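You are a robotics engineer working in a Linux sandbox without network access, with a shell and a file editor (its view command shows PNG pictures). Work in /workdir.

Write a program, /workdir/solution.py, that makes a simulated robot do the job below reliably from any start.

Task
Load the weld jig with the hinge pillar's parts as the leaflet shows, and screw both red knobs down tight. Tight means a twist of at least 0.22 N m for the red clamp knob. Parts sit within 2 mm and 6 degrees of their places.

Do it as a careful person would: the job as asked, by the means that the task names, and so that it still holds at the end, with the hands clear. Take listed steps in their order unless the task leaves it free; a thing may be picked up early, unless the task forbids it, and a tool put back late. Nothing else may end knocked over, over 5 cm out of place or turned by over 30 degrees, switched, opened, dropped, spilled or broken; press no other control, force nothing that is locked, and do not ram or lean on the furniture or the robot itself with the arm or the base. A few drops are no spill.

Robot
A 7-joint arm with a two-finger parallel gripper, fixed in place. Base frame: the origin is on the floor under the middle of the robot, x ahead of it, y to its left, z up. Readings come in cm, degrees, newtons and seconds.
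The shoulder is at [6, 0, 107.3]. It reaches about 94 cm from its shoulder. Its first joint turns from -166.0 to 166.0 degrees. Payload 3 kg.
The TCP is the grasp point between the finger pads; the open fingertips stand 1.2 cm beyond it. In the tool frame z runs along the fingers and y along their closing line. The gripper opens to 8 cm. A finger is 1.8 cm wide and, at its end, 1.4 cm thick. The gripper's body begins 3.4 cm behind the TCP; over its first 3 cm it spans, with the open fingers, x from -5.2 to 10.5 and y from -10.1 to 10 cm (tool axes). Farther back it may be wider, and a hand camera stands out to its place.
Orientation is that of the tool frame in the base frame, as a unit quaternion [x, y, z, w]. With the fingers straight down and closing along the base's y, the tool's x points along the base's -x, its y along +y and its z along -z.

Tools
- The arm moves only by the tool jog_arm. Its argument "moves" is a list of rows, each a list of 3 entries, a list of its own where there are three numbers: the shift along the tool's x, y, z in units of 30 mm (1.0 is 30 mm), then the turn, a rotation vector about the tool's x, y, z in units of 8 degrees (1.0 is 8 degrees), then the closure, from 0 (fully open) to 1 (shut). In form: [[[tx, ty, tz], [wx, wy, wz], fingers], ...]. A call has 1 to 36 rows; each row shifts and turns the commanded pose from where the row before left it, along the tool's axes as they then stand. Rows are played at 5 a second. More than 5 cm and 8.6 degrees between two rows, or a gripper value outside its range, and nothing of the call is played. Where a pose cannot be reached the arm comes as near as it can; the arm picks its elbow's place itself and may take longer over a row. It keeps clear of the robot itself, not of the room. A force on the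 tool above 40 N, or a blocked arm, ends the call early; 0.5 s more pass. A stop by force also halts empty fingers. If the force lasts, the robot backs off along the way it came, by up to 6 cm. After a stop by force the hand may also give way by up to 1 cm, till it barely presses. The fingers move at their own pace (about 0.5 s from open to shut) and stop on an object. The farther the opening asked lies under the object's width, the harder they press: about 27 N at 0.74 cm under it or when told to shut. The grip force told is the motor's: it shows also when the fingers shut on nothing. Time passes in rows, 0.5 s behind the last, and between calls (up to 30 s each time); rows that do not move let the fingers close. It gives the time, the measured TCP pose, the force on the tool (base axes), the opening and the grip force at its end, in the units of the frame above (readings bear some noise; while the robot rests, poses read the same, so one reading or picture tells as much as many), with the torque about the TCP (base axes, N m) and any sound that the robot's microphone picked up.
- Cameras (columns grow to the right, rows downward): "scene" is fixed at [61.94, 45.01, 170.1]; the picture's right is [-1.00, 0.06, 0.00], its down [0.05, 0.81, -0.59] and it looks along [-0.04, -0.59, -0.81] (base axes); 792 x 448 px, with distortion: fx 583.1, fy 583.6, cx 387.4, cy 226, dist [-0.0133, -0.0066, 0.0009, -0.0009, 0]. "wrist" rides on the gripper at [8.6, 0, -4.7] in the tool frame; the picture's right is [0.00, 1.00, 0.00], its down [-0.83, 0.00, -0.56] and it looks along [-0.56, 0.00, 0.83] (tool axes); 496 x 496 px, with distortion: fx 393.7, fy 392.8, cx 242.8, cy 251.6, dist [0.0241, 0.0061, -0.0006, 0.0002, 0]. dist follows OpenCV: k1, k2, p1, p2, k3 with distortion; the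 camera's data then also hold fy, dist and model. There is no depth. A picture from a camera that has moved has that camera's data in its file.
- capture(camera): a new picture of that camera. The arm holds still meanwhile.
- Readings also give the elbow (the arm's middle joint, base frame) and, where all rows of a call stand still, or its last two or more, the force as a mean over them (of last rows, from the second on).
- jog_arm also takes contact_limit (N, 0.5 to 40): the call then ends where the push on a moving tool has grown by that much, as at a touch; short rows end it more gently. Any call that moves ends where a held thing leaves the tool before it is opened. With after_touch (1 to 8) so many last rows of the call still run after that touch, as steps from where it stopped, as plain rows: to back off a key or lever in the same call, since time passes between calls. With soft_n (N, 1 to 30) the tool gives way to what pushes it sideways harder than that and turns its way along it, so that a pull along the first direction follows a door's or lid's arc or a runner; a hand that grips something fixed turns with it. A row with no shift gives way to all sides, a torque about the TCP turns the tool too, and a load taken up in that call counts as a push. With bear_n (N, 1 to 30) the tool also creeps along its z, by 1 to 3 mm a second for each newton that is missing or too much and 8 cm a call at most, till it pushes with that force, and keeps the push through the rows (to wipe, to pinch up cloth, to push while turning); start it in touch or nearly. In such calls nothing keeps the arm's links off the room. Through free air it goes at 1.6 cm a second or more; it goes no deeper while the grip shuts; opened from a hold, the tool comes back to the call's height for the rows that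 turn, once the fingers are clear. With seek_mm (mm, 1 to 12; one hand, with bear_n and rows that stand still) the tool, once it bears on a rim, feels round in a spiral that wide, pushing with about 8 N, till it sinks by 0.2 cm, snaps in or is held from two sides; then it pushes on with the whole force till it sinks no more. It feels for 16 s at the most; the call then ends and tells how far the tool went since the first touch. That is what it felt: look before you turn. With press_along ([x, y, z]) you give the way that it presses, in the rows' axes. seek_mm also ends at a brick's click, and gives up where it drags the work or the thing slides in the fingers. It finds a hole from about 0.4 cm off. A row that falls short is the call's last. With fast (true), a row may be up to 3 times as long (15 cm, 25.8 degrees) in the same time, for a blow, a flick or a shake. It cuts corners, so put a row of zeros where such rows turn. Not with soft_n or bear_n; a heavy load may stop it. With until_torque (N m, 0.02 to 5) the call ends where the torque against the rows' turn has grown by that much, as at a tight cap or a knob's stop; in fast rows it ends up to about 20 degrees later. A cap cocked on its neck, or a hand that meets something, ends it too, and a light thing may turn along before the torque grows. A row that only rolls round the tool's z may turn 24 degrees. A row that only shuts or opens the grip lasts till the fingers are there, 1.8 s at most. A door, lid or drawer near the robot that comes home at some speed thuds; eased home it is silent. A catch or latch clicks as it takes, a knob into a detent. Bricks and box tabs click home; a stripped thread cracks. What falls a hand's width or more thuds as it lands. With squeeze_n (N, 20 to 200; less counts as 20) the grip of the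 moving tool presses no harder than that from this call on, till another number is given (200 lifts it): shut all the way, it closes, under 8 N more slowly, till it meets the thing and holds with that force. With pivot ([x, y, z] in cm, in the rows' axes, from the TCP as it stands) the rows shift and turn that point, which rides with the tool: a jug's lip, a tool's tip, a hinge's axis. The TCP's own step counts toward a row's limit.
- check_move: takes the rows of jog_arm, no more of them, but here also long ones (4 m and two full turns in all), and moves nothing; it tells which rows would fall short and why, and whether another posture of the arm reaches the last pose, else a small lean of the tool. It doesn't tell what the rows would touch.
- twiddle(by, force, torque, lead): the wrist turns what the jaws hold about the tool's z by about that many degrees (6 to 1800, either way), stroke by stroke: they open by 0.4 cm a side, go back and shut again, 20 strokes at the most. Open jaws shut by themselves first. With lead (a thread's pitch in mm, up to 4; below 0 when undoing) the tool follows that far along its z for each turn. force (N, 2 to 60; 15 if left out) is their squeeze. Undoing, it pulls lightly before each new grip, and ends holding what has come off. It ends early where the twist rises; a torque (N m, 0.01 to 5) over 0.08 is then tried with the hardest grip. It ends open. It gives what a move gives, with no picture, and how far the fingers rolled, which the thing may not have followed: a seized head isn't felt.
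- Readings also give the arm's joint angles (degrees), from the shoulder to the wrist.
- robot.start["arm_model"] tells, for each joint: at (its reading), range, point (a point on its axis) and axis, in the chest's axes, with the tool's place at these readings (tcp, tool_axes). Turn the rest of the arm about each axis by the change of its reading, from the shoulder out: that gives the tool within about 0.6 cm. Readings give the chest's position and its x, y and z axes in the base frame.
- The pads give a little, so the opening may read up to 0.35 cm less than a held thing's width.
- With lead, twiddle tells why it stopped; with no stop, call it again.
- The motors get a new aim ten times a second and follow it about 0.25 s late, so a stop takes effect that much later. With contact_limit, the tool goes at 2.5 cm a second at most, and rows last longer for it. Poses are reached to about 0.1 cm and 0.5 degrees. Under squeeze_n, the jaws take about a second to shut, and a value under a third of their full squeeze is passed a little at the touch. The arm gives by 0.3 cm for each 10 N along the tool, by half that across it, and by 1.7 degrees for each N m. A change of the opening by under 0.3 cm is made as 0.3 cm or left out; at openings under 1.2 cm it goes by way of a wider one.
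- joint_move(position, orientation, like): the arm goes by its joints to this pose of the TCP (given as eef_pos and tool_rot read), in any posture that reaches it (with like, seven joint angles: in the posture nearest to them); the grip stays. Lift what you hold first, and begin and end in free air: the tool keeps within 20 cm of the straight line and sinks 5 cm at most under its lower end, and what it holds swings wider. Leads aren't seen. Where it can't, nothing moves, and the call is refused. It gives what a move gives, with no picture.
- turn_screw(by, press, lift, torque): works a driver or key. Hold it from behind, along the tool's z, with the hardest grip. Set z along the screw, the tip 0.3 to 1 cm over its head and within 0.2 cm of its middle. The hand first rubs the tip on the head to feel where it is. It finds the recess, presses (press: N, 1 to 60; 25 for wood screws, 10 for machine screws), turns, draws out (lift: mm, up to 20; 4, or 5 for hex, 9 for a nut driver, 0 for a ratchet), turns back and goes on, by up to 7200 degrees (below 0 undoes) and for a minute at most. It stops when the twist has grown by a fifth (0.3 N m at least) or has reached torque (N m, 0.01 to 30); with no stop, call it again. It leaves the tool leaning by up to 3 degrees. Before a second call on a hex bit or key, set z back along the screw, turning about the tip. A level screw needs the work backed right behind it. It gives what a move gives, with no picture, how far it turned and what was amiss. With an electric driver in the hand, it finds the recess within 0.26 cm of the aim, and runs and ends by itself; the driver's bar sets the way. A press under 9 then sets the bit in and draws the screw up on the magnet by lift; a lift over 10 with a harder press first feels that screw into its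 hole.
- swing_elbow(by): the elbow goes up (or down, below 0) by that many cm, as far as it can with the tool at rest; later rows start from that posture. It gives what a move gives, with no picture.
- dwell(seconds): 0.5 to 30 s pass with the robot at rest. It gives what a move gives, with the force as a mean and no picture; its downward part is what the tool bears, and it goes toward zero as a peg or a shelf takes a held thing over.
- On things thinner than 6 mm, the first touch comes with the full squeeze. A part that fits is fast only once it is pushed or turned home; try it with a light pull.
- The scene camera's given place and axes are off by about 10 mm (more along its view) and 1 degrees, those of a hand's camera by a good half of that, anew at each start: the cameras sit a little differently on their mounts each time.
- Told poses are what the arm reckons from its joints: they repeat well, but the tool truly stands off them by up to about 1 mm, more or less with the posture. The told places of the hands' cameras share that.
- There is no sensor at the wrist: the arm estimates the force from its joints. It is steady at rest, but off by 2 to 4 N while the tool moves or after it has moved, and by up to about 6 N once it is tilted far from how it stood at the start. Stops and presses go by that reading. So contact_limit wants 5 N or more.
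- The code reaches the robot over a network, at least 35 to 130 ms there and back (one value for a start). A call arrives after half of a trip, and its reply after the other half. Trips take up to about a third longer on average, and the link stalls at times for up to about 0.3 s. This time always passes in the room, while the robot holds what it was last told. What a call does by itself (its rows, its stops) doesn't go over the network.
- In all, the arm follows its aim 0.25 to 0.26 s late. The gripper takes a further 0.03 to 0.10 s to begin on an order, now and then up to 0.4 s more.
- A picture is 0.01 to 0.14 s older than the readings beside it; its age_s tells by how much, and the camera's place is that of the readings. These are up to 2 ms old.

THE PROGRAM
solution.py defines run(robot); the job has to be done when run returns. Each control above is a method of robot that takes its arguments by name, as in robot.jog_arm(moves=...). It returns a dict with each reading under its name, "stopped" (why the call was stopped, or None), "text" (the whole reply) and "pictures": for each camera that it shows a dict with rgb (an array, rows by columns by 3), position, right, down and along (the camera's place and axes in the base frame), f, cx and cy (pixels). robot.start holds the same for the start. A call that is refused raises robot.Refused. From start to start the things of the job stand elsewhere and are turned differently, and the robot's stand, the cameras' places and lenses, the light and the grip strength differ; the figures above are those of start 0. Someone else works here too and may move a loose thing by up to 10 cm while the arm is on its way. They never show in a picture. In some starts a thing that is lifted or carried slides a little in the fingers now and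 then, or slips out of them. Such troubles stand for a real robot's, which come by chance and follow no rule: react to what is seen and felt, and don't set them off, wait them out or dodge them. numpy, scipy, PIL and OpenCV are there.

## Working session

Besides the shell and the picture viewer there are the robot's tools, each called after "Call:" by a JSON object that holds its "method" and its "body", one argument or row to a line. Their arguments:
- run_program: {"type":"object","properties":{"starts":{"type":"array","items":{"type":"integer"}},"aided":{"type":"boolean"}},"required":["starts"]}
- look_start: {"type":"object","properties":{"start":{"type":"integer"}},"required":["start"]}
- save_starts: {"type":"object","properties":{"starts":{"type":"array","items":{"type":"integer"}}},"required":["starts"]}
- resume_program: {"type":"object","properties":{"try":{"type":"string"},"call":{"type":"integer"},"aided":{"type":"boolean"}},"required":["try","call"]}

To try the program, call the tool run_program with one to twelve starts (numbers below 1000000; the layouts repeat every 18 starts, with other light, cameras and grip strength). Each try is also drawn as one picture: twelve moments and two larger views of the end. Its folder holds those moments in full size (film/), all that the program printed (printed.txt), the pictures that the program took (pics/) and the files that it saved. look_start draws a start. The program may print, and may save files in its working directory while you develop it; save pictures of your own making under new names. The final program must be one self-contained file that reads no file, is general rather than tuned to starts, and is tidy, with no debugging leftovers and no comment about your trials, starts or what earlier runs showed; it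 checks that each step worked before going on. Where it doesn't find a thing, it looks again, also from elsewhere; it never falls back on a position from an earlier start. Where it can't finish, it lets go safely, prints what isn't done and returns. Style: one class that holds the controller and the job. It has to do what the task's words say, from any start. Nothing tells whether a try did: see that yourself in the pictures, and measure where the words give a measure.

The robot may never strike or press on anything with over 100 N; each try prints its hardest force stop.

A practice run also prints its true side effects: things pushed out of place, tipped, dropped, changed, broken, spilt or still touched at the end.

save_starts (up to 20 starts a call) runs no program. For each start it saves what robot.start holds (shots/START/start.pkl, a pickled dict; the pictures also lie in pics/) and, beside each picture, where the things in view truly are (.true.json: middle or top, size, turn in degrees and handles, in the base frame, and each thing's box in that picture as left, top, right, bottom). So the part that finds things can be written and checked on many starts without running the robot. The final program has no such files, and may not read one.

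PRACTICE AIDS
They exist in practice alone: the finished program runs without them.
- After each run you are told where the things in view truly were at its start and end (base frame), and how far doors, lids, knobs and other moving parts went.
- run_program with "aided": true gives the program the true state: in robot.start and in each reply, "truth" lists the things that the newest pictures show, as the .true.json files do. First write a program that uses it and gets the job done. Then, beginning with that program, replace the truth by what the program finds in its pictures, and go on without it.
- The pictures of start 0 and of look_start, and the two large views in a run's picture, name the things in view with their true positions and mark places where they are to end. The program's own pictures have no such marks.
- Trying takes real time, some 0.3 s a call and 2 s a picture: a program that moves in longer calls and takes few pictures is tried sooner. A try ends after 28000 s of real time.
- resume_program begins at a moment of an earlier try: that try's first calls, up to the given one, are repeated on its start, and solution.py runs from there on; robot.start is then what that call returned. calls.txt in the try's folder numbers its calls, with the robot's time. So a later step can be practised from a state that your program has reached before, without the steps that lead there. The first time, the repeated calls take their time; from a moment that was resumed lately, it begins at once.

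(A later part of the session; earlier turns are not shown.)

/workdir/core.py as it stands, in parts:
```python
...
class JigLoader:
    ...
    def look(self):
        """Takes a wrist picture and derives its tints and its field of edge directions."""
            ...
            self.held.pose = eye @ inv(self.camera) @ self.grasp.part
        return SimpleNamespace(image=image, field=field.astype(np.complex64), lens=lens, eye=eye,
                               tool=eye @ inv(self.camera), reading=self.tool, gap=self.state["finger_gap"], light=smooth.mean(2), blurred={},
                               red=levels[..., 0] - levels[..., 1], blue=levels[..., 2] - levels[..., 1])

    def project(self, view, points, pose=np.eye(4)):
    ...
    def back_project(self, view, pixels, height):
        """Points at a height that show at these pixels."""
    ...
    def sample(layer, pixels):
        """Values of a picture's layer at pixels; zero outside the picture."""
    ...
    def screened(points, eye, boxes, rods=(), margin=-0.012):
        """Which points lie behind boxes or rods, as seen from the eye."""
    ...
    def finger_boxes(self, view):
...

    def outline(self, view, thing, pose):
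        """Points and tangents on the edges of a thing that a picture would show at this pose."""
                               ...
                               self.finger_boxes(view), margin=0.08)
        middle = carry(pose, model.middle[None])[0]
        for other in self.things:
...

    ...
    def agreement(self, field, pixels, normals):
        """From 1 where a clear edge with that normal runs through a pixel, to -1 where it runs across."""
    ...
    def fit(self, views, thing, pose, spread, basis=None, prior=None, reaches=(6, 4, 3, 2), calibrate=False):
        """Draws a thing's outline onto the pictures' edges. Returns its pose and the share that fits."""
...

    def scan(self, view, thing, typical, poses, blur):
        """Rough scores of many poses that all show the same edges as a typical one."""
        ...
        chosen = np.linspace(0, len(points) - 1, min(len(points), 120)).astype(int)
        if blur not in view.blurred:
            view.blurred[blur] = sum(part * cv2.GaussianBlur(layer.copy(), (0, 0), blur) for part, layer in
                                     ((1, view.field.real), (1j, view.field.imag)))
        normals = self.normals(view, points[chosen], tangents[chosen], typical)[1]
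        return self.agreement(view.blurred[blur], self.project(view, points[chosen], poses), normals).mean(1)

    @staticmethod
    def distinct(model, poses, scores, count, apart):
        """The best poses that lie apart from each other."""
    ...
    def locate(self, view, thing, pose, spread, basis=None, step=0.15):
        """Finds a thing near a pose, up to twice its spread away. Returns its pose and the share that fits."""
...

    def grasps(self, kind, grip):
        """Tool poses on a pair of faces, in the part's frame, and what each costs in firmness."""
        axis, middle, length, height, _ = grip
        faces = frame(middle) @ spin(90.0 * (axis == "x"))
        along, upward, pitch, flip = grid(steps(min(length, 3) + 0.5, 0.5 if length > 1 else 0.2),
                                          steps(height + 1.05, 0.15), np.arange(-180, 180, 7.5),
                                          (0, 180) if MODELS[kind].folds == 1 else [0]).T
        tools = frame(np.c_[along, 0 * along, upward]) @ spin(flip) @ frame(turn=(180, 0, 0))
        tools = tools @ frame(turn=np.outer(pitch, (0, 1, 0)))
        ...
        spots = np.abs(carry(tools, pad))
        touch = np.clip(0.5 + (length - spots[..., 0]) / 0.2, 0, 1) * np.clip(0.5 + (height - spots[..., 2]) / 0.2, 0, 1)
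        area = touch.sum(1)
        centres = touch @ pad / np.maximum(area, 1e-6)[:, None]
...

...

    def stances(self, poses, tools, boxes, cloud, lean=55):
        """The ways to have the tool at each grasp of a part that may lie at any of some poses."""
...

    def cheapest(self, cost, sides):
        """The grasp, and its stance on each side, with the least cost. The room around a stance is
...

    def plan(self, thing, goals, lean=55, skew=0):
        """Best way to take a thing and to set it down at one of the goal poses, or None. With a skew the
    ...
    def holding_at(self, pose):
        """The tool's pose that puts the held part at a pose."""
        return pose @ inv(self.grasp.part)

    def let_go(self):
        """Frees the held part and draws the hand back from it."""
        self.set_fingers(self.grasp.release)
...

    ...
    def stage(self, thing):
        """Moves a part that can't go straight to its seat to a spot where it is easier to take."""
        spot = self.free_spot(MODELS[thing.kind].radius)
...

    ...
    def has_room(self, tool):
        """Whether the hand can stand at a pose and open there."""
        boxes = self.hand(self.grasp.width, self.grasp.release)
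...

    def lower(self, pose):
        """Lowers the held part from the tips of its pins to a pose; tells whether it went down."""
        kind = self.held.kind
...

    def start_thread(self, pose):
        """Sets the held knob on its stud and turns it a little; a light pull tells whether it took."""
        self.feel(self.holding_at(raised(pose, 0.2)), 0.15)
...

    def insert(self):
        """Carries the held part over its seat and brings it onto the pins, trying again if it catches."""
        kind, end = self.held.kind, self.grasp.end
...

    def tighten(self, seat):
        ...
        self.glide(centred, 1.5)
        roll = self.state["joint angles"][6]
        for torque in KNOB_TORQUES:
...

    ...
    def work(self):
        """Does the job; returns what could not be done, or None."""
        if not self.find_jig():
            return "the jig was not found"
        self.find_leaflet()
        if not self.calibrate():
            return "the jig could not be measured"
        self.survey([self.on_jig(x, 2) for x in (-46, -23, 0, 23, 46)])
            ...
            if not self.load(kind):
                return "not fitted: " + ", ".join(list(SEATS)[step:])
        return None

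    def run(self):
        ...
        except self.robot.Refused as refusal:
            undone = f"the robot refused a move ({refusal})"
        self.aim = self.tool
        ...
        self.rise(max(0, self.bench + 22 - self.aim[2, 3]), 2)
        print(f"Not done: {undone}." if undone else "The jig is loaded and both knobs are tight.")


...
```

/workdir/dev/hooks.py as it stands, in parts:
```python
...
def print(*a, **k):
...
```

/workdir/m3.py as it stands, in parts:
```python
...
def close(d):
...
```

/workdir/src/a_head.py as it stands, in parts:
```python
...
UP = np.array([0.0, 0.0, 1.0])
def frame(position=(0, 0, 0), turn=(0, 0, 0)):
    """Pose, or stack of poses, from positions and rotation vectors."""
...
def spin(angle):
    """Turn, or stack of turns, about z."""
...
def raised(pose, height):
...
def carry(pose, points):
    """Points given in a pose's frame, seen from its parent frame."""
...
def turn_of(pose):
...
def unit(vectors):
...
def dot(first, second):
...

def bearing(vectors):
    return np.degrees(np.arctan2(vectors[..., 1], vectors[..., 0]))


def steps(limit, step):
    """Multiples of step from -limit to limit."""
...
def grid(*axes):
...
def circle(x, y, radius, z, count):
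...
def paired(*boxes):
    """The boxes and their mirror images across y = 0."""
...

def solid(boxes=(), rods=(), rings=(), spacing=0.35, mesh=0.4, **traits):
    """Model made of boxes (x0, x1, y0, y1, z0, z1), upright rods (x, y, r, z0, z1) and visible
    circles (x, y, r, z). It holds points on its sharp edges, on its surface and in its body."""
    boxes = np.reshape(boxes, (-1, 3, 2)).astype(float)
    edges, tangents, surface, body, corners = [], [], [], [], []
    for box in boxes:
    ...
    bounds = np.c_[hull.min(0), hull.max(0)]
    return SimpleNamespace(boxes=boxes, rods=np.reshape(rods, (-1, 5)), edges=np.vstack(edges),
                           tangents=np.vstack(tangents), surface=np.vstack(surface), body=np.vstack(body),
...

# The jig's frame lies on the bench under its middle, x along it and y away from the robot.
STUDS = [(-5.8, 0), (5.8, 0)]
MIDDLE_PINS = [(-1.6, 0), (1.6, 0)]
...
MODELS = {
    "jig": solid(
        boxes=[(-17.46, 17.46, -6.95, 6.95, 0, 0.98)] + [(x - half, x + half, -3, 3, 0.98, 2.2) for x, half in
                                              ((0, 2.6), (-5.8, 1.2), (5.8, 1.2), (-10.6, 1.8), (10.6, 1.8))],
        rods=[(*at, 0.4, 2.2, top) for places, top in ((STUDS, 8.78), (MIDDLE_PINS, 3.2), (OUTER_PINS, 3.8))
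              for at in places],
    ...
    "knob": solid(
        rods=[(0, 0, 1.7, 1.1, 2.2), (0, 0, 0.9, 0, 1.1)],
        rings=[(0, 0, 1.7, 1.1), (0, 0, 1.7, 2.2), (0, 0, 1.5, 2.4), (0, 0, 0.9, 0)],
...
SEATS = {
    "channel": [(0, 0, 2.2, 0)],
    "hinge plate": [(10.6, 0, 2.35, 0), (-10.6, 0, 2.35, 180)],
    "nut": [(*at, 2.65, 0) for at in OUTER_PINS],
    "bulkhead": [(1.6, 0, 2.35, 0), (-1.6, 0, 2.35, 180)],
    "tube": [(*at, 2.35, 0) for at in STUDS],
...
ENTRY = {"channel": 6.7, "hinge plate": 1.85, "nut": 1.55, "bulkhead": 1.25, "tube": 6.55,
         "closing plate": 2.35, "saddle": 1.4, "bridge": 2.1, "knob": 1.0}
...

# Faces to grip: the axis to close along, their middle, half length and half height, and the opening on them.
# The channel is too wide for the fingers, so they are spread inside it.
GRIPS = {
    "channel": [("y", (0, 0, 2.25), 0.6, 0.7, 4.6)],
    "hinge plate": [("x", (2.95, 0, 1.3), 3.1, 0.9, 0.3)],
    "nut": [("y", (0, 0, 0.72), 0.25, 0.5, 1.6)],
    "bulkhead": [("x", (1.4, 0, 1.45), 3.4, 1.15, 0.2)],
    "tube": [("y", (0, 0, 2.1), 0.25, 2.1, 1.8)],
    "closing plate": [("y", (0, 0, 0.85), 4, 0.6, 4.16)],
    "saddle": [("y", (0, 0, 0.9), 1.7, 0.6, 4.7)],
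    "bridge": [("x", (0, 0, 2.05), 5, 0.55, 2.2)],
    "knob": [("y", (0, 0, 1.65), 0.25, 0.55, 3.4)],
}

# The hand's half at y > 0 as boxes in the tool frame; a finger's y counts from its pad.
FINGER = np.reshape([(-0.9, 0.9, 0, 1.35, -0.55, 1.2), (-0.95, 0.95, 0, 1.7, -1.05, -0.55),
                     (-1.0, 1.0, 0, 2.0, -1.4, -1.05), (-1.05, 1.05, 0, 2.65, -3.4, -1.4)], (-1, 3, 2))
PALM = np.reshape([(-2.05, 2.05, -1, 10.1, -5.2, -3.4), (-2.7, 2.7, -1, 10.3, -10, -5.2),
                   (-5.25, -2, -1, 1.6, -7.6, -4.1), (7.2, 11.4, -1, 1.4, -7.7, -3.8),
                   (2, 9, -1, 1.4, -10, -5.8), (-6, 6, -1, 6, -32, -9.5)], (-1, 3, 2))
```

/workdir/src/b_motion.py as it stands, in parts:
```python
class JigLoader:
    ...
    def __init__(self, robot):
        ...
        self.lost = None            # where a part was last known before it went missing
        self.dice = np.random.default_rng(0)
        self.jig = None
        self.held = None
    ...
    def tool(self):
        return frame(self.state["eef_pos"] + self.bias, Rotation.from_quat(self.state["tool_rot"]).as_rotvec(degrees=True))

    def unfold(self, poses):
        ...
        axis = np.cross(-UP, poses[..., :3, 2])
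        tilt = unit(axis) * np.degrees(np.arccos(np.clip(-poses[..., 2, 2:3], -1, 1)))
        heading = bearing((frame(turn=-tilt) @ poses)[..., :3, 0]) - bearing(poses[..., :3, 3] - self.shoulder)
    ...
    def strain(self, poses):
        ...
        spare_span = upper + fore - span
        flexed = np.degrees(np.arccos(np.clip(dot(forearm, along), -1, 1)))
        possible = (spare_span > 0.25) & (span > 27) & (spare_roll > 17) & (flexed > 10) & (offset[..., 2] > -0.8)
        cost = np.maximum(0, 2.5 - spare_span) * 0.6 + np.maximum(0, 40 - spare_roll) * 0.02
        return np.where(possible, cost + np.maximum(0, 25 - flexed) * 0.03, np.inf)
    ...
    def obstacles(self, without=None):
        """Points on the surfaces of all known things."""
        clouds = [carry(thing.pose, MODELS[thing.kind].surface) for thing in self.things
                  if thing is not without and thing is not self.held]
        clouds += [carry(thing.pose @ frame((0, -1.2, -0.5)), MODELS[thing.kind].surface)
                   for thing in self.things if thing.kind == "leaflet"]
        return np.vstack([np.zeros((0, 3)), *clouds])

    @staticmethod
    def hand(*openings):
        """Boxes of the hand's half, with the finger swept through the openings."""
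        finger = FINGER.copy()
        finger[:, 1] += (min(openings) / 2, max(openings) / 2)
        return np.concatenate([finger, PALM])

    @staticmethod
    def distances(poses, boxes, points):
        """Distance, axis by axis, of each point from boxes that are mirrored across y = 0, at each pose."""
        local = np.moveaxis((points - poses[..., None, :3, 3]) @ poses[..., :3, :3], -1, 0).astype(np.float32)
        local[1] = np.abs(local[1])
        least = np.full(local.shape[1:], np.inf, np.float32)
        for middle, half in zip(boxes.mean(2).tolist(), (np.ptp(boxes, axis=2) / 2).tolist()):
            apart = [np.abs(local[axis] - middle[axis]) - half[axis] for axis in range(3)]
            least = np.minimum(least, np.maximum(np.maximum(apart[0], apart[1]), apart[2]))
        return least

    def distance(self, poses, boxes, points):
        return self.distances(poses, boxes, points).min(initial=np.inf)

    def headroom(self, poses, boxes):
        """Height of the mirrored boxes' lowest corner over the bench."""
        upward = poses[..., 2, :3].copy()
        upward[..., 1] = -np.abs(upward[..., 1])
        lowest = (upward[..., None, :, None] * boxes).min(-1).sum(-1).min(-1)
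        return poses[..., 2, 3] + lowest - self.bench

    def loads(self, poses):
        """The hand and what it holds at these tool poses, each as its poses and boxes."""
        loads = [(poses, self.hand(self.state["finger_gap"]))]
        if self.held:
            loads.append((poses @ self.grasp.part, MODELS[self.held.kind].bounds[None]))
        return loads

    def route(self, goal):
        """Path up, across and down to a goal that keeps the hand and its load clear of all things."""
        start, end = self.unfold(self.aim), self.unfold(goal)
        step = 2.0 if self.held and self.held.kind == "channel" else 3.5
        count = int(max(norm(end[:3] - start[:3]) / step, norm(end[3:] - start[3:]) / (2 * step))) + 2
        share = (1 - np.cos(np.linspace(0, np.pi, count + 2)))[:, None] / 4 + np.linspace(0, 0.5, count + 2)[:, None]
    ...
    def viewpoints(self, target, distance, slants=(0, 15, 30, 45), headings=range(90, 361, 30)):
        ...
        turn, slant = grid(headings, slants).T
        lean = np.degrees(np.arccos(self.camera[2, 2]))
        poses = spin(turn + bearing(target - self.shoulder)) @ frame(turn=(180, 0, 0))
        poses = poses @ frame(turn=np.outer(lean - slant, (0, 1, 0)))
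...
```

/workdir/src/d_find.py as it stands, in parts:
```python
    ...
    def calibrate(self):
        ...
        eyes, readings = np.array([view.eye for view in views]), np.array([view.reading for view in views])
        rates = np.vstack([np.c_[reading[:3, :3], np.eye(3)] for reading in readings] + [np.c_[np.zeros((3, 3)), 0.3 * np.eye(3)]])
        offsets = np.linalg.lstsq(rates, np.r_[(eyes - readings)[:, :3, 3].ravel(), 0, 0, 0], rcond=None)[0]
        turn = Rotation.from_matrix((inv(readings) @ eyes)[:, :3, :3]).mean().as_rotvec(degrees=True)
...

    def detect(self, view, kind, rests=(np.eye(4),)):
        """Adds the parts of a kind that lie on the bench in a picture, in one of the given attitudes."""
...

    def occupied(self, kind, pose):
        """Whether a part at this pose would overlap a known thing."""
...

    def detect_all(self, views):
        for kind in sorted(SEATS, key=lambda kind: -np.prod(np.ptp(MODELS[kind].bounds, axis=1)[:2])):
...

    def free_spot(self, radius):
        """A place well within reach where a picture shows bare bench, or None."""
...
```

View /workdir/tmp/a.png

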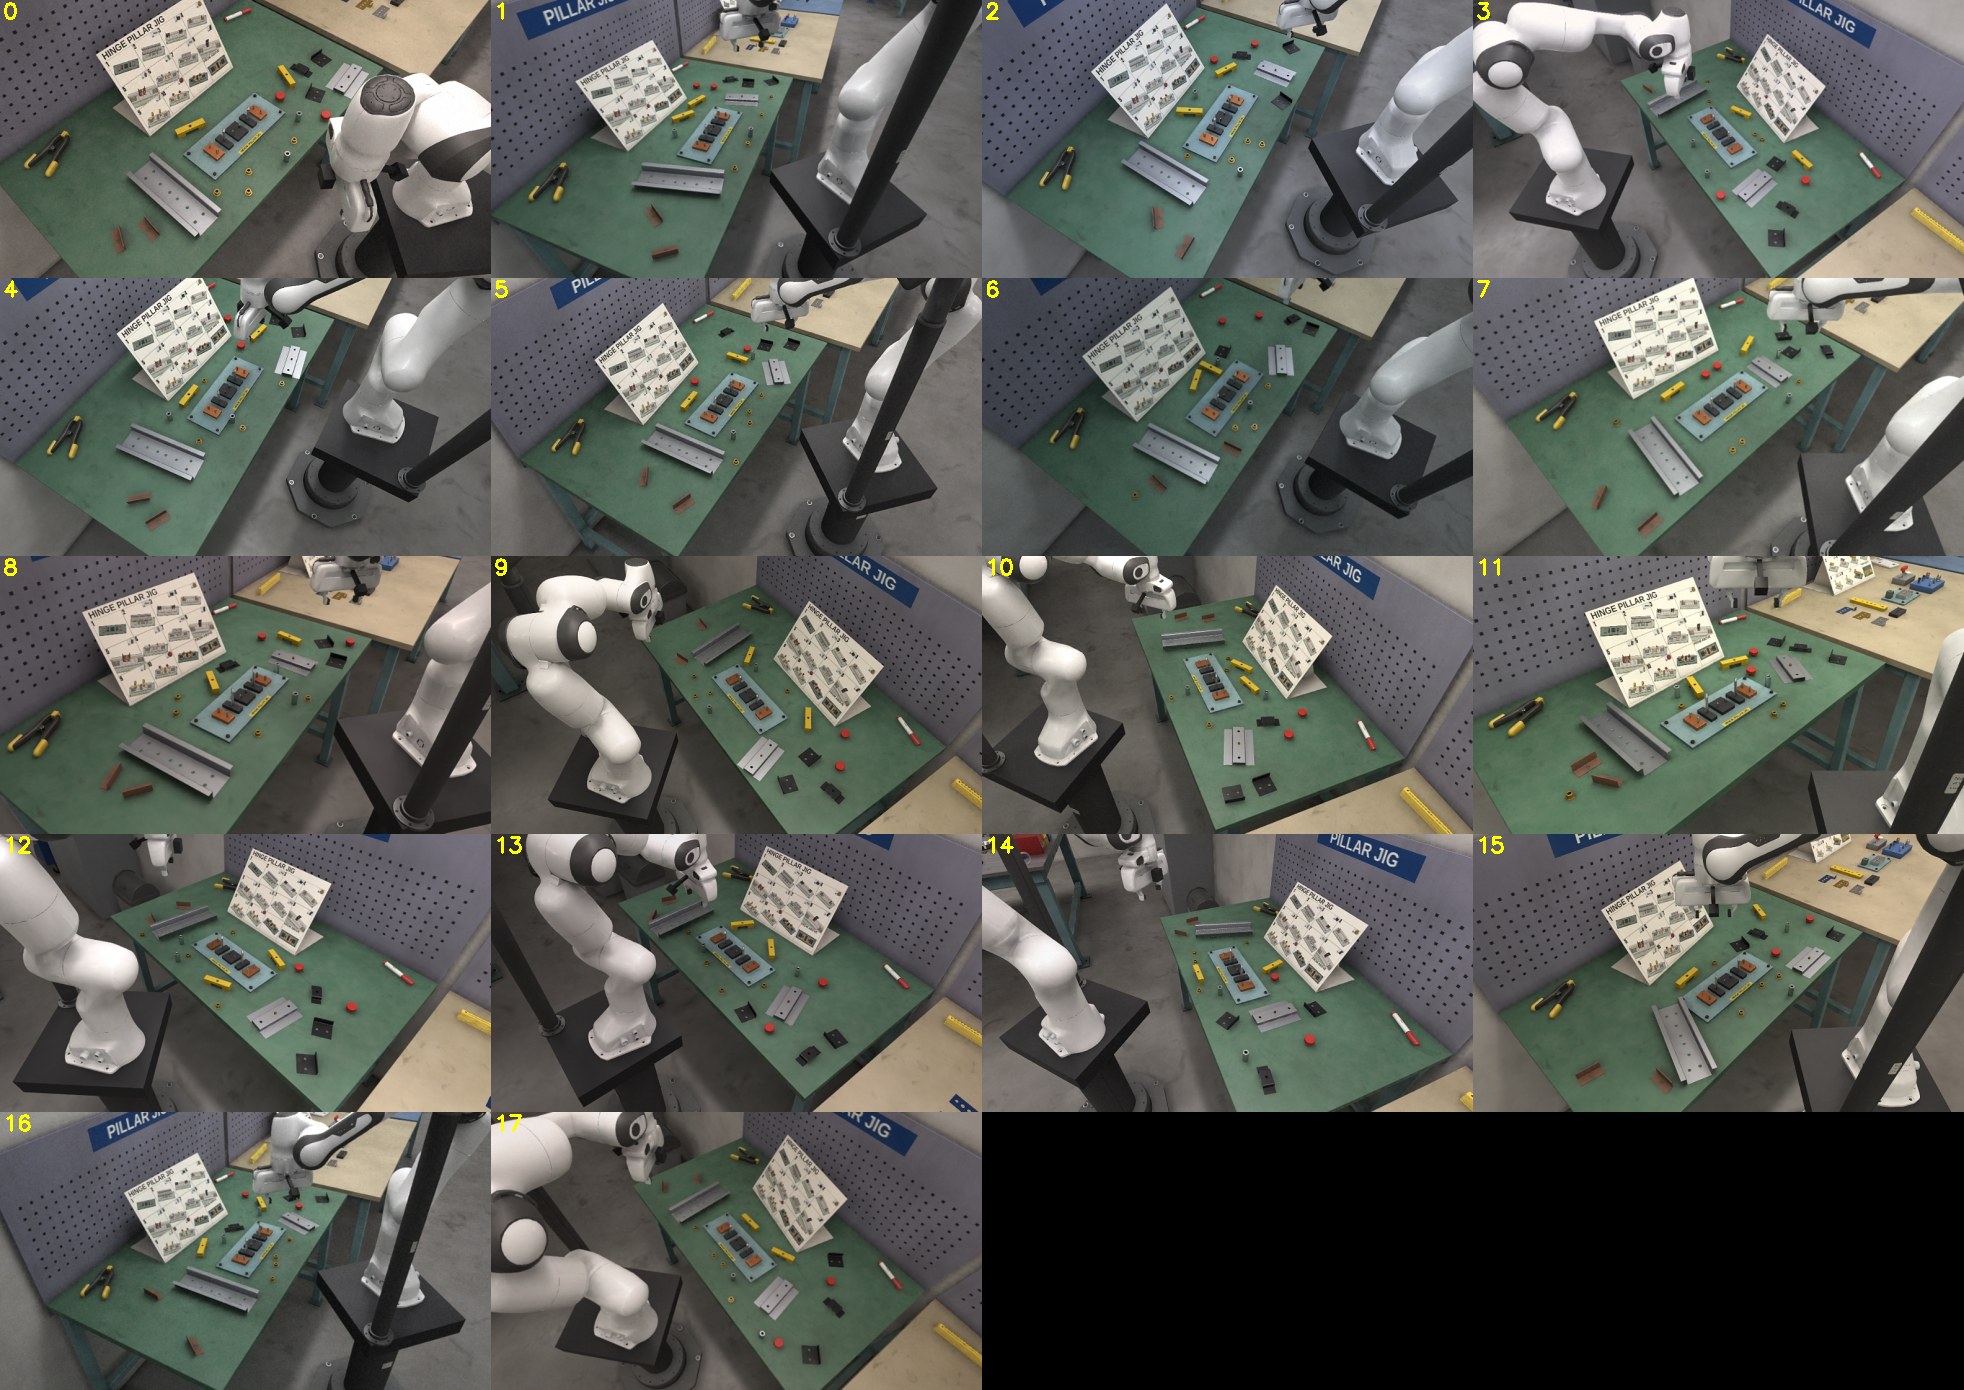

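```bash
cd /workdir && cp -r src src_v1 && python3 - <<'E'
import re
def sub(path, old, new, count=1):
    s=open(path).read()
    assert s.count(old)>=1, (path, old[:60])
    open(path,'w').write(s.replace(old,new,count))
def between(path, a, b, new):
    s=open(path).read(); i=s.index(a); j=s.index(b,i) if b else len(s)
    open(path,'w').write(s[:i]+new+s[j:])
A='src/a_head.py'
sub(A,'''def bearing(vectors):''','''def angle_between(first, second):
    return np.degrees(np.arccos(np.clip(dot(first, second), -1, 1)))


def bearing(vectors):''')
sub(A,'''def solid(boxes=(), rods=(), rings=(), spacing=0.35, mesh=0.4, **traits):
    """Model made of boxes (x0, x1, y0, y1, z0, z1), upright rods (x, y, r, z0, z1) and visible
    circles (x, y, r, z). It holds points on its sharp edges, on its surface and in its body."""
    boxes = np.reshape(boxes, (-1, 3, 2)).astype(float)
''','''def tipped(tilt, side):
    """Attitude of a part that is tipped from upright toward a side of its own."""
    return frame(turn=np.multiply.outer(tilt, (0, 1, 0))) @ spin(-np.asarray(side))


def solid(boxes=(), rods=(), rings=(), spacing=0.35, mesh=0.4, colour=None, folds=1):
    """Model made of boxes (x0, x1, y0, y1, z0, z1), upright rods (x, y, r, z0, z1) and visible
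    circles (x, y, r, z), the same after each of so many folds of a turn about z.
    It holds points on its sharp edges, on its surface and in its body."""
    boxes, rods = np.reshape(boxes, (-1, 3, 2)).astype(float), np.reshape(rods, (-1, 5))
''')
between(A,'    return SimpleNamespace(boxes=boxes, rods=np.reshape','# The jig\'s frame','''    volumes = np.r_[np.ptp(boxes, axis=2).prod(1), np.pi * rods[:, 2] ** 2 * (rods[:, 4] - rods[:, 3])]
    return SimpleNamespace(boxes=boxes, rods=rods, edges=np.vstack(edges), tangents=np.vstack(tangents),
                           surface=np.vstack(surface), body=np.vstack(body), corners=corners, hull=hull,
                           bounds=bounds, middle=bounds.mean(1), radius=norm(hull - bounds.mean(1), axis=1).max(),
                           balance=np.average([piece.mean(0) for piece in corners], 0, volumes),
                           colour=colour, folds=folds, twins=spin(np.arange(folds) * 360 / folds))


''')
sub(A,'''        boxes=[(-17.46, 17.46, -6.95, 6.95, 0, 0.98)] + [(x - half, x + half, -3, 3, 0.98, 2.2) for x, half in
                                              ((0, 2.6), (-5.8, 1.2), (5.8, 1.2), (-10.6, 1.8), (10.6, 1.8))],''',
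'''        boxes=[(-17.46, 17.46, -6.95, 6.95, 0, 0.98), *((x - half, x + half, -3, 3, 0.98, 2.2) for x, half in BLOCKS)],''')
sub(A,'''STUDS = [''','''BLOCKS = [(0, 2.6), (-5.8, 1.2), (5.8, 1.2), (-10.6, 1.8), (10.6, 1.8)]
STUDS = [''')
sub(A,'''rods=[(0, 0, 1.7, 1.1, 2.2), (0, 0, 0.9, 0, 1.1)],''','''rods=[(0, 0, 1.7, 1.1, 2.2), (0, 0, 1.5, 2.2, 2.4), (0, 0, 0.9, 0, 1.1)],''')
between(A,'# Faces to grip','# The hand\'s half','''# Faces to grip: the axis to close along, their middle, half length and half height, and the opening on them.
# The first pair serves to fit a part, the others to take it up after a fall.
# The channel is too wide for the fingers, so they are spread inside it.
GRIPS = {
    "channel": [("y", (0, 0, 2.25), 0.6, 0.7, 4.6)],
    "hinge plate": [("x", (2.95, 0, 1.3), 3.1, 0.9, 0.3), ("y", (2.7, 0, 1.1), 0.4, 1.1, 6.2),
                    ("y", (0.25, 0, 0.15), 2.85, 0.15, 6.2), ("z", (0, 0, 0.15), 2.6, 3.1, 0.3)],
    "nut": [("y", (0, 0, 0.72), 0.25, 0.5, 1.6), ("y", (0, 0, 0.11), 0.25, 0.11, 2.2),
            ("z", (0, 0, 0.625), 0.7, 0.7, 1.25)],
    "bulkhead": [("x", (1.4, 0, 1.45), 3.4, 1.15, 0.2), ("y", (1.3, 0, 1.3), 0.2, 1.3, 6.8),
                 ("y", (0.15, 0, 0.2), 1.35, 0.2, 6.8), ("z", (0.05, 0, 0.1), 1.25, 3.4, 0.2)],
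    "tube": [("y", (0, 0, 2.1), 0.25, 2.1, 1.8), ("z", (0, 0, 2.1), 0.7, 0.7, 4.2)],
    "closing plate": [("y", (0, 0, 0.85), 4, 0.6, 4.16)],
    "saddle": [("y", (0, 0, 0.9), 1.7, 0.6, 4.7), ("x", (0, 0, 1.4), 2.35, 0.2, 3.4)],
    "bridge": [("x", (0, 0, 2.05), 5, 0.55, 2.2), ("z", (0, 3.65, 1.3), 1.1, 1.35, 2.6)],
    "knob": [("y", (0, 0, 1.65), 0.25, 0.55, 3.4), ("z", (0, 0, 1.2), 0.7, 0.7, 2.4)],
}

# Other ways in which a part rests on the bench: its tilt, the side it is tipped to, and the moves that right it.
RESTS = {
    "hinge plate": [(90, 0, 1), (90, 90, 1), (90, -90, 1), (161, 180, 2)],
    "nut": [(106, 0, 1), (180, 0, 2)],
    "bulkhead": [(90, 0, 1), (90, 90, 1), (90, -90, 1), (136, 180, 2)],
    "tube": [(90, 0, 1)],
    "saddle": [(90, 0, 1), (180, 0, 2)],
    "bridge": [(90, 90, 1), (90, 0, 2), (180, 0, 2)],
    "knob": [(90, 0, 1), (180, 0, 2)],
}

''')

B='src/b_motion.py'
sub(B,'''        self.dice = np.random.default_rng(0)
''','''        self.setbacks = 0           # failed attempts since the last part was fitted
        self.dice = np.random.default_rng(0)
        self.tint = None            # the bench's colour in the pictures
''')
sub(B,'''        return frame(self.state["eef_pos"] + self.bias, Rotation.from_quat(self.state["tool_rot"]).as_rotvec(degrees=True))''',
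'''        turn = Rotation.from_quat(self.state["tool_rot"]).as_rotvec(degrees=True)
        return frame(self.state["eef_pos"] + self.bias, turn)''')
sub(B,'''        tilt = unit(axis) * np.degrees(np.arccos(np.clip(-poses[..., 2, 2:3], -1, 1)))''','''        tilt = unit(axis) * angle_between(-UP, poses[..., :3, 2])[..., None]''')
sub(B,'''        flexed = np.degrees(np.arccos(np.clip(dot(forearm, along), -1, 1)))
        possible = (spare_span > 0.25) & (span > 27) & (spare_roll > 17) & (flexed > 10) & (offset[..., 2] > -0.8)
''','''        flexed = angle_between(forearm, along)
        raising = unit(along - dot(forearm, along)[..., None] * forearm)[..., 2]
        possible = (spare_span > 0.25) & (span > 27) & (spare_roll > 17) & (abs(flexed - 80) < 70) & (raising < 0.1)
''')
sub(B,'''        clouds += [carry(thing.pose @ frame((0, -1.2, -0.5)), MODELS[thing.kind].surface)
                   for thing in self.things if thing.kind == "leaflet"]
        return''','''        for thing in self.things:
            if thing.kind == "leaflet":
                behind = frame(carry(thing.pose, np.array([[0, 0, 29.7]]))[0], bearing(thing.pose[:3, 0]) * UP)
                clouds += [carry(thing.pose @ frame((0, -1.2, -0.5)), MODELS["leaflet"].surface),
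                           carry(behind, grid(steps(60, 5), [3], steps(25, 5)))]
        return''')
sub(B,'''"""Points on the surfaces of all known things."""''','''"""Points on the surfaces of all known things, and on a fence behind the leaflet."""''')
between(B,'    def loads(self','    @staticmethod\n    def near','''    @staticmethod
    def lifts(poses, boxes, points, margin=1.3):
        """How far each pose has to go up for the mirrored boxes to pass over all points."""
        local = np.moveaxis((points - poses[:, None, :3, 3]) @ poses[:, :3, :3], -1, 0).astype(np.float32)
        upward = poses[:, 2, :3].T[..., None]
        rate = (1 / np.where(np.abs(upward) < 1e-5, 1e-5, upward)).astype(np.float32)
        lift = np.full(len(poses), -np.inf)
        for box in np.reshape(paired(*boxes.reshape(-1, 6)), (-1, 3, 2, 1, 1)).astype(np.float32):
            first, second = (local - box[:, 0] + margin) * rate, (local - box[:, 1] - margin) * rate
            enter, leave = np.minimum(first, second).max(0), np.maximum(first, second).min(0)
            lift = np.maximum(lift, leave.max(1, where=leave > enter, initial=-np.inf))
        return lift

    def detours(self, start, end):
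        """Ways round: inward for the empty hand, along the jig's front or back with a part."""
        if not self.held:
            middle = (start + end) / 2
            return [[middle + bulge * unit((self.shoulder - middle) * (1, 1, 0))] for bulge in (0, 6, 12)]
        first, last = carry(inv(self.jig.pose), np.array([start, end]))[:, 0]
        corners = [np.clip(first, min(last, -24), max(last, 24)), last]
        return [[]] + [[self.on_jig(x, y) for x in corners[skip:]] for y in (-11.5, 11.5) for skip in (0, 1)]

    def crossing(self, goal, corners, cloud):
        """Poses that lead by some corners to a place over the goal, clear of all things, and their cost.
        A part is carried slowly, and no higher than it has to be."""
        start, end = self.unfold(self.aim), self.unfold(goal)
        corners = np.array([start[:3], *corners, end[:3]])[:, :2]
        marks = np.r_[0, np.cumsum(norm(np.diff(corners, axis=0), axis=1) + 1e-6)]
        step = 1.8 if self.held else 3.5
        count = int(max(marks[-1] / step, norm(end[3:] - start[3:]) / 6)) + 4
        share = (1 - np.cos(np.linspace(0, np.pi, count))) / 4 + np.linspace(0, 0.5, count)
        values = start + share[:, None] * (end - start)
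        values[:, :2] = np.transpose([np.interp(share * marks[-1], marks, each) for each in corners.T])
        poses = self.fold(values)
        loads = [(poses, self.hand(self.state["finger_gap"]))]
        if self.held:
            loads.append((poses @ self.grasp.part, MODELS[self.held.kind].bounds[None]))
        floor = np.max([(2.8 if self.held else 5.2) - self.headroom(*load) for load in loads], 0)
        lift = np.max([floor, *(self.lifts(*load, cloud) for load in loads)], 0)
        heights = values[:, 2] + np.where(self.held and 0 < share % 1, lift, np.maximum(lift, 0))
        apart = np.abs(np.subtract.outer(np.arange(count), np.arange(count)))
        heights = (heights - 0.8 * step * np.maximum(apart - 1, 0)).max(1)
        over = np.maximum(heights - values[:, 2] - floor, 0)
        values[:, 2] = heights
        poses = self.fold(values)
        cost = marks[-1] + 50 * np.isinf(self.strain(poses[1:-1])).sum()
        if self.held:
            on_jig = np.abs(carry(inv(self.jig.pose), values[:, :3])[:, :2]) < MODELS["jig"].bounds[:2, 1] + 1
            cost += marks[-1] * (over + 3 * on_jig.all(1)).mean()
        return poses, cost + np.maximum(lift, 0).max()

    def route(self, goal):
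        """Path up, across and down to a goal that keeps the hand and its load clear of all things."""
        cloud = self.obstacles()
        cloud = cloud[cloud[:, 2] > self.bench + (1.4 if self.held else 3.8)]
        ways = [self.crossing(goal, corners, cloud) for corners in self.detours(self.aim[:3, 3], goal[:3, 3])]
        corners = [self.aim, *min(ways, key=lambda way: way[1])[0], goal]
        return np.concatenate([self.line(*leg, 2.6 if self.held else 4.5) for leg in zip(corners, corners[1:])])

    def travel(self, goal):
        """Goes to a pose through free air; tells whether the tool got there, and with what it held."""
        for _ in range(3):
            stopped = self.follow(self.route(goal))
            if self.held and not self.holding():
                return False
            if stopped:
                self.rise(3)
            elif self.near(self.tool, goal, 1.2, 3):
                return True
        return False

''')
sub(B,'''np.where(self.held and 0 < share % 1, lift, np.maximum(lift, 0))''','''np.where((share % 1 > 0) & bool(self.held), lift, np.maximum(lift, 0))''')
sub(B,'''        lean = np.degrees(np.arccos(self.camera[2, 2]))
''','''        lean = angle_between(UP, self.camera[:3, 2])
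''')

C='src/c_vision.py'
sub(C,'''        return SimpleNamespace(image=image, field=field.astype(np.complex64), lens=lens, eye=eye,
                               tool=eye @ inv(self.camera), reading=self.tool, gap=self.state["finger_gap"], light=smooth.mean(2), blurred={},
''','''        return SimpleNamespace(image=image, field=field.astype(np.complex64), blurred={}, lens=lens, eye=eye,
                               tool=eye @ inv(self.camera), reading=self.tool, gap=self.state["finger_gap"],
''')
between(C,'    def outline(self','        middle = carry(pose, model.middle','''    def sketch(self, model, eye):
        """Points and tangents on the edges that a model shows to an eye in its own frame."""
        points, tangents = [model.edges], [model.tangents]
        for x, y, radius, low, high in model.rods:
            toward = eye[:2] - (x, y)
            heights = np.arange(low + 0.12, high - 0.2, 0.2)
            for side in (-1, 1):
                angle = np.radians(bearing(toward)) + side * np.arccos(min(1, radius / norm(toward)))
                points.append(grid([x + radius * np.cos(angle)], [y + radius * np.sin(angle)], heights))
                tangents.append(np.tile(UP, (len(heights), 1)))
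        points, tangents = np.vstack(points), np.vstack(tangents)
        shown = ~self.screened(points, eye, model.boxes, model.rods)
        return points[shown], tangents[shown]

    def outline(self, view, thing, pose):
        """Points and tangents on the edges of a thing that a picture would show at this pose."""
        model, eye = MODELS[thing.kind], (view.eye @ self.mount)[None, :3, 3]
        points, tangents = self.sketch(model, carry(inv(pose), eye)[0])
        pixels = self.project(view, points, pose)
        shown = np.all((pixels > 4) & (pixels < np.array(view.field.shape[::-1]) - 5), axis=1)
        shown &= ~self.screened(carry(inv(view.tool) @ pose, points), carry(inv(view.tool), eye)[0],
                                self.finger_boxes(view), margin=0.08)
''')
sub(C,'''        if blur not in view.blurred:
            view.blurred[blur] = sum(part * cv2.GaussianBlur(layer.copy(), (0, 0), blur) for part, layer in
                                     ((1, view.field.real), (1j, view.field.imag)))
        normals = self.normals(view, points[chosen], tangents[chosen], typical)[1]
        return self.agreement(view.blurred[blur], self.project(view, points[chosen], poses), normals).mean(1)
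''','''        normals = self.normals(view, points[chosen], tangents[chosen], typical)[1]
        return self.agreement(self.blurred(view, blur), self.project(view, points[chosen], poses), normals).mean(1)
''')
sub(C,'''    def scan(self''','''    @staticmethod
    def blurred(view, blur):
        if blur not in view.blurred:
            view.blurred[blur] = sum(part * cv2.GaussianBlur(layer.copy(), (0, 0), blur) for part, layer in
                                     ((1, view.field.real), (1j, view.field.imag)))
        return view.blurred[blur]

    def scan(self''')

D='src/d_find.py'
sub(D,'''        rates = np.vstack([np.c_[reading[:3, :3], np.eye(3)] for reading in readings] + [np.c_[np.zeros((3, 3)), 0.3 * np.eye(3)]])
''','''        rates = np.vstack([*(np.c_[reading[:3, :3], np.eye(3)] for reading in readings), 0.3 * np.eye(6)[3:]])
''')
between(D,'    def detect(self','    def occupied','''    def patches(self, view, kind, step):
        """The unexplained pixels that have a part's colour, and their larger patches, sampled a step apart."""
        model = MODELS[kind]
        mask = cv2.morphologyEx(self.mask(view, model.colour) & self.unexplained(view), cv2.MORPH_OPEN, np.ones((2, 2)))
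        scale = view.lens[0, 0] / (view.eye[2, 3] - self.bench)
        filled = cv2.morphologyEx(mask, cv2.MORPH_CLOSE, np.ones((int(1.4 * scale),) * 2))
        _, labels, boxes, _ = cv2.connectedComponentsWithStats(cv2.dilate(filled, np.ones((3, 3))))
        patches = []
        for label, (left, top, width, height, area) in enumerate(boxes[1:], 1):
            if area > 0.2 * scale ** 2 * np.prod(np.sort(np.ptp(model.bounds, axis=1))[:2]):
                pixels = grid(np.arange(left, left + width, step * scale), np.arange(top, top + height, step * scale))
                patches.append(pixels[self.sample(labels, pixels) == label])
        return mask, [patch for patch in patches if len(patch)]

    def detect(self, view, kind):
        """Adds the parts of a kind that stand upright on the bench in a picture."""
        model, probe = MODELS[kind], SimpleNamespace(kind=kind)
        step, mark = 0.15 + 0.03 * model.radius, model.body.mean(0)
        tips = model.body[(model.body @ grid((-1, 1), (-1, 1), [1]).T).argmax(0)]
        mask, patches = self.patches(view, kind, step)
        for patch in patches:
            marks = frame(self.back_project(view, patch, self.bench + mark[2]))
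            poses, scores = [np.zeros((0, 4, 4))], [np.zeros(0)]
            for turn in spin(np.arange(0, 360 / model.folds - 3, np.degrees(1.5 * step / model.radius))):
                trials = marks @ turn @ frame(-mark)
                trials = trials[self.sample(mask, self.project(view, tips, trials)).sum(1) >= len(tips) - 1]
                cover = self.sample(mask, self.project(view, model.body, trials)).mean(1)
                trials, cover = trials[cover > 0.7], cover[cover > 0.7]
                if len(trials):
                    poses.append(trials)
                    scores.append(self.scan(view, probe, trials[len(trials) // 2], trials, 1.5) + 0.3 * cover)
            poses, scores = np.concatenate(poses), np.concatenate(scores)
            scores[scores < 0.45] = -np.inf
            fits = [self.fit([view], probe, pose, (0.5, 0.5, 0, 0, 0, 8), reaches=(4, 3, 2))
                    for pose in self.distinct(model, poses, scores, 4, 3 * step)]
            for pose, share in sorted(fits, key=lambda fit: -fit[1]):
                if share > 0.5 and not self.occupied(kind, pose):
                    self.note(kind, pose, share, examined=False)

    def note(self, kind, pose, share, examined):
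        self.things.append(SimpleNamespace(kind=kind, pose=pose, share=share, examined=examined,
                                           staged=False, seat=None))

''')
between(D,'    def detect_all','    def free_spot','''    def survey(self):
        """Looks along the bench and adds the parts that show, the large ones first."""
        views = [self.look_at(self.on_jig(x, 2), 44, slants=(10, 25, 40)) for x in (-46, -23, 0, 23, 46)]
        for kind in sorted(SEATS, key=lambda kind: -np.prod(np.ptp(MODELS[kind].bounds, axis=1)[:2])):
            for view in filter(None, views):
                self.detect(view, kind)

    def strip(self, view):
        """Takes the edges of the known things out of a picture's field of edge directions."""
        known = np.zeros((*view.field.shape, 2), np.float32)
        for thing in self.things:
            for pixel, (x, y) in zip(*self.normals(view, *self.outline(view, thing, thing.pose), thing.pose)):
                ends = np.rint(pixel + np.outer((-4, 4), (-y, x))).astype(int).tolist()
                cv2.line(known, *ends, (x * x - y * y, 2 * x * y), 3)
        view.field = view.field * ((view.field * (known @ (1, -1j))).real < 0.6 * np.abs(view.field))

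    def votes(self, view, model, poses, places, step):
        """For each of a model's poses about one middle, yields how well its edges show when moved to each place."""
        eye, middle = view.eye @ self.mount, carry(poses[0], model.middle[None])
        cell = max(1, round(0.6 * step * view.lens[0, 0] / norm(middle - eye[:3, 3])))
        centre = self.project(view, middle)
        half = int(np.abs(self.project(view, model.hull, poses) - centre).max() / cell) + 2
        cells = np.rint(self.project(view, places) / cell).astype(int)
        first, last = cells.min(0), cells.max(0)
        pixels = np.stack(np.meshgrid(*map(np.arange, first - half, last + half + 1)), -1) * cell
        field = self.sample(self.blurred(view, cell), pixels)
        field = np.dstack([field.real, field.imag]).astype(np.float32)
        index = (cells - first) @ (1, last[0] - first[0] + 1)
        for pose in poses:
            spots, normals = self.normals(view, *self.sketch(model, (inv(pose) @ eye)[:3, 3]), pose)
            (x, y), (columns, rows) = normals.T, np.rint((spots - centre) / cell).astype(int).T + half
            pattern = np.zeros((2 * half + 1, 2 * half + 1, 2), np.float32)
            np.add.at(pattern, (rows, columns), np.c_[x * x - y * y, 2 * x * y] / len(spots))
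            yield cv2.matchTemplate(field, pattern, cv2.TM_CCORR).ravel()[index]

    def recognise(self, views, kind, centre):
        """Finds a part that lies in any attitude near a point. Returns its pose and the share that fits."""
        model, probe = MODELS[kind], SimpleNamespace(kind=kind)
        step = 0.2 + 0.09 * model.radius
        cloud = self.obstacles()
        top = min(cloud[norm((cloud - centre)[:, :2], axis=1) < 8, 2].max(initial=self.bench) - self.bench, 8)
        places = grid(steps(7, step), steps(7, step), np.arange(0.5, top + min(model.radius, 5) + step, step))
        places += (*centre[:2], self.bench)
        sides = [(tilt, side) for tilt in range(0, 91 if kind in ("tube", "channel") else 181, 15) for side in
                 np.linspace(0, 360 / model.folds, 1 + int(23.9 * np.sin(np.radians(tilt)) / model.folds), False)]
        poses = (spin(np.arange(0, 360, 15))[:, None] @ tipped(*np.transpose(sides))).reshape(-1, 4, 4)
        poses = frame(centre) @ poses @ frame(-model.middle)
        lowest = carry(poses, model.hull)[..., 2].min(1) - centre[2]
        scores = np.zeros(len(poses))
        for i, votes in enumerate(zip(*(self.votes(view, model, poses.copy(), places, step) for view in views))):
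            total = sum(votes) * (places[:, 2] + lowest[i] > self.bench - step)
            scores[i] = total.max()
            poses[i, :3, 3] += places[total.argmax()] - centre
        fits = []
        for pose in self.distinct(model, poses, scores, 24, 1.2 * step):
            spread = (1, 1, 1, 15, 15, 15)
            pose, share = self.fit(views, probe, pose, spread, frame(carry(pose, model.middle[None])[0]),
                                   reaches=(9, 7, 5, 4, 3, 2))
            size = sum(len(self.outline(view, probe, pose)[0]) for view in views)
            if carry(pose, model.hull)[:, 2].min() > self.bench - 0.4:
                fits.append(((share - 0.3) * size, pose, share))
        return max(fits, key=lambda fit: fit[0], default=(0, None, 0))[1:]

    def settle(self, kind, pose):
        """The pose with a round part's x toward its low side, and made exact if the part stands on the bench."""
        model = MODELS[kind]
        if kind == "tube" and pose[2, 2] < 0:
            pose = pose @ frame(2 * model.middle, (180, 0, 0))
        if model.folds > 2:
            pose = pose @ spin(bearing(-pose[2, :3]))
        if angle_between(UP, pose[:3, 2]) < 10 and pose[2, 3] < self.bench + 0.35:
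            middle = carry(pose, model.middle[None])[0]
            pose = frame((*middle[:2], self.bench), bearing(pose[:3, 0]) * UP) @ frame(-model.middle * (1, 1, 0))
        return pose

    def examine(self, kind, place):
        """Looks at a place from three sides for a part of a kind, however it lies; tells whether one was found."""
        model = MODELS[kind]
        self.set_fingers(8)
        for again in (False, True):
            centre = np.array([*place[:2], self.bench + 2])
            views = [self.look_at(centre, 20 + 1.8 * model.radius, slants=slants, headings=headings)
                     for slants, headings in (((0, 15, 30), (180, 150, 210)), ((30, 40, 20), (105, 120, 135, 150)),
                                              ((30, 40, 20), (255, 240, 225, 210)))]
            views = list(filter(None, views))
            if len(views) < 2:
                return False
            for view in views:
                self.strip(view)
            pose, share = self.recognise(views, kind, centre)
            if share < 0.4:
                return False
            place = carry(pose, model.middle[None])[0]
            if again or norm((place - centre)[:2]) < 5:
                break
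        if share > 0.47:
            self.note(kind, self.settle(kind, pose), share, examined=True)
        return share > 0.47

    def missing(self, kind):
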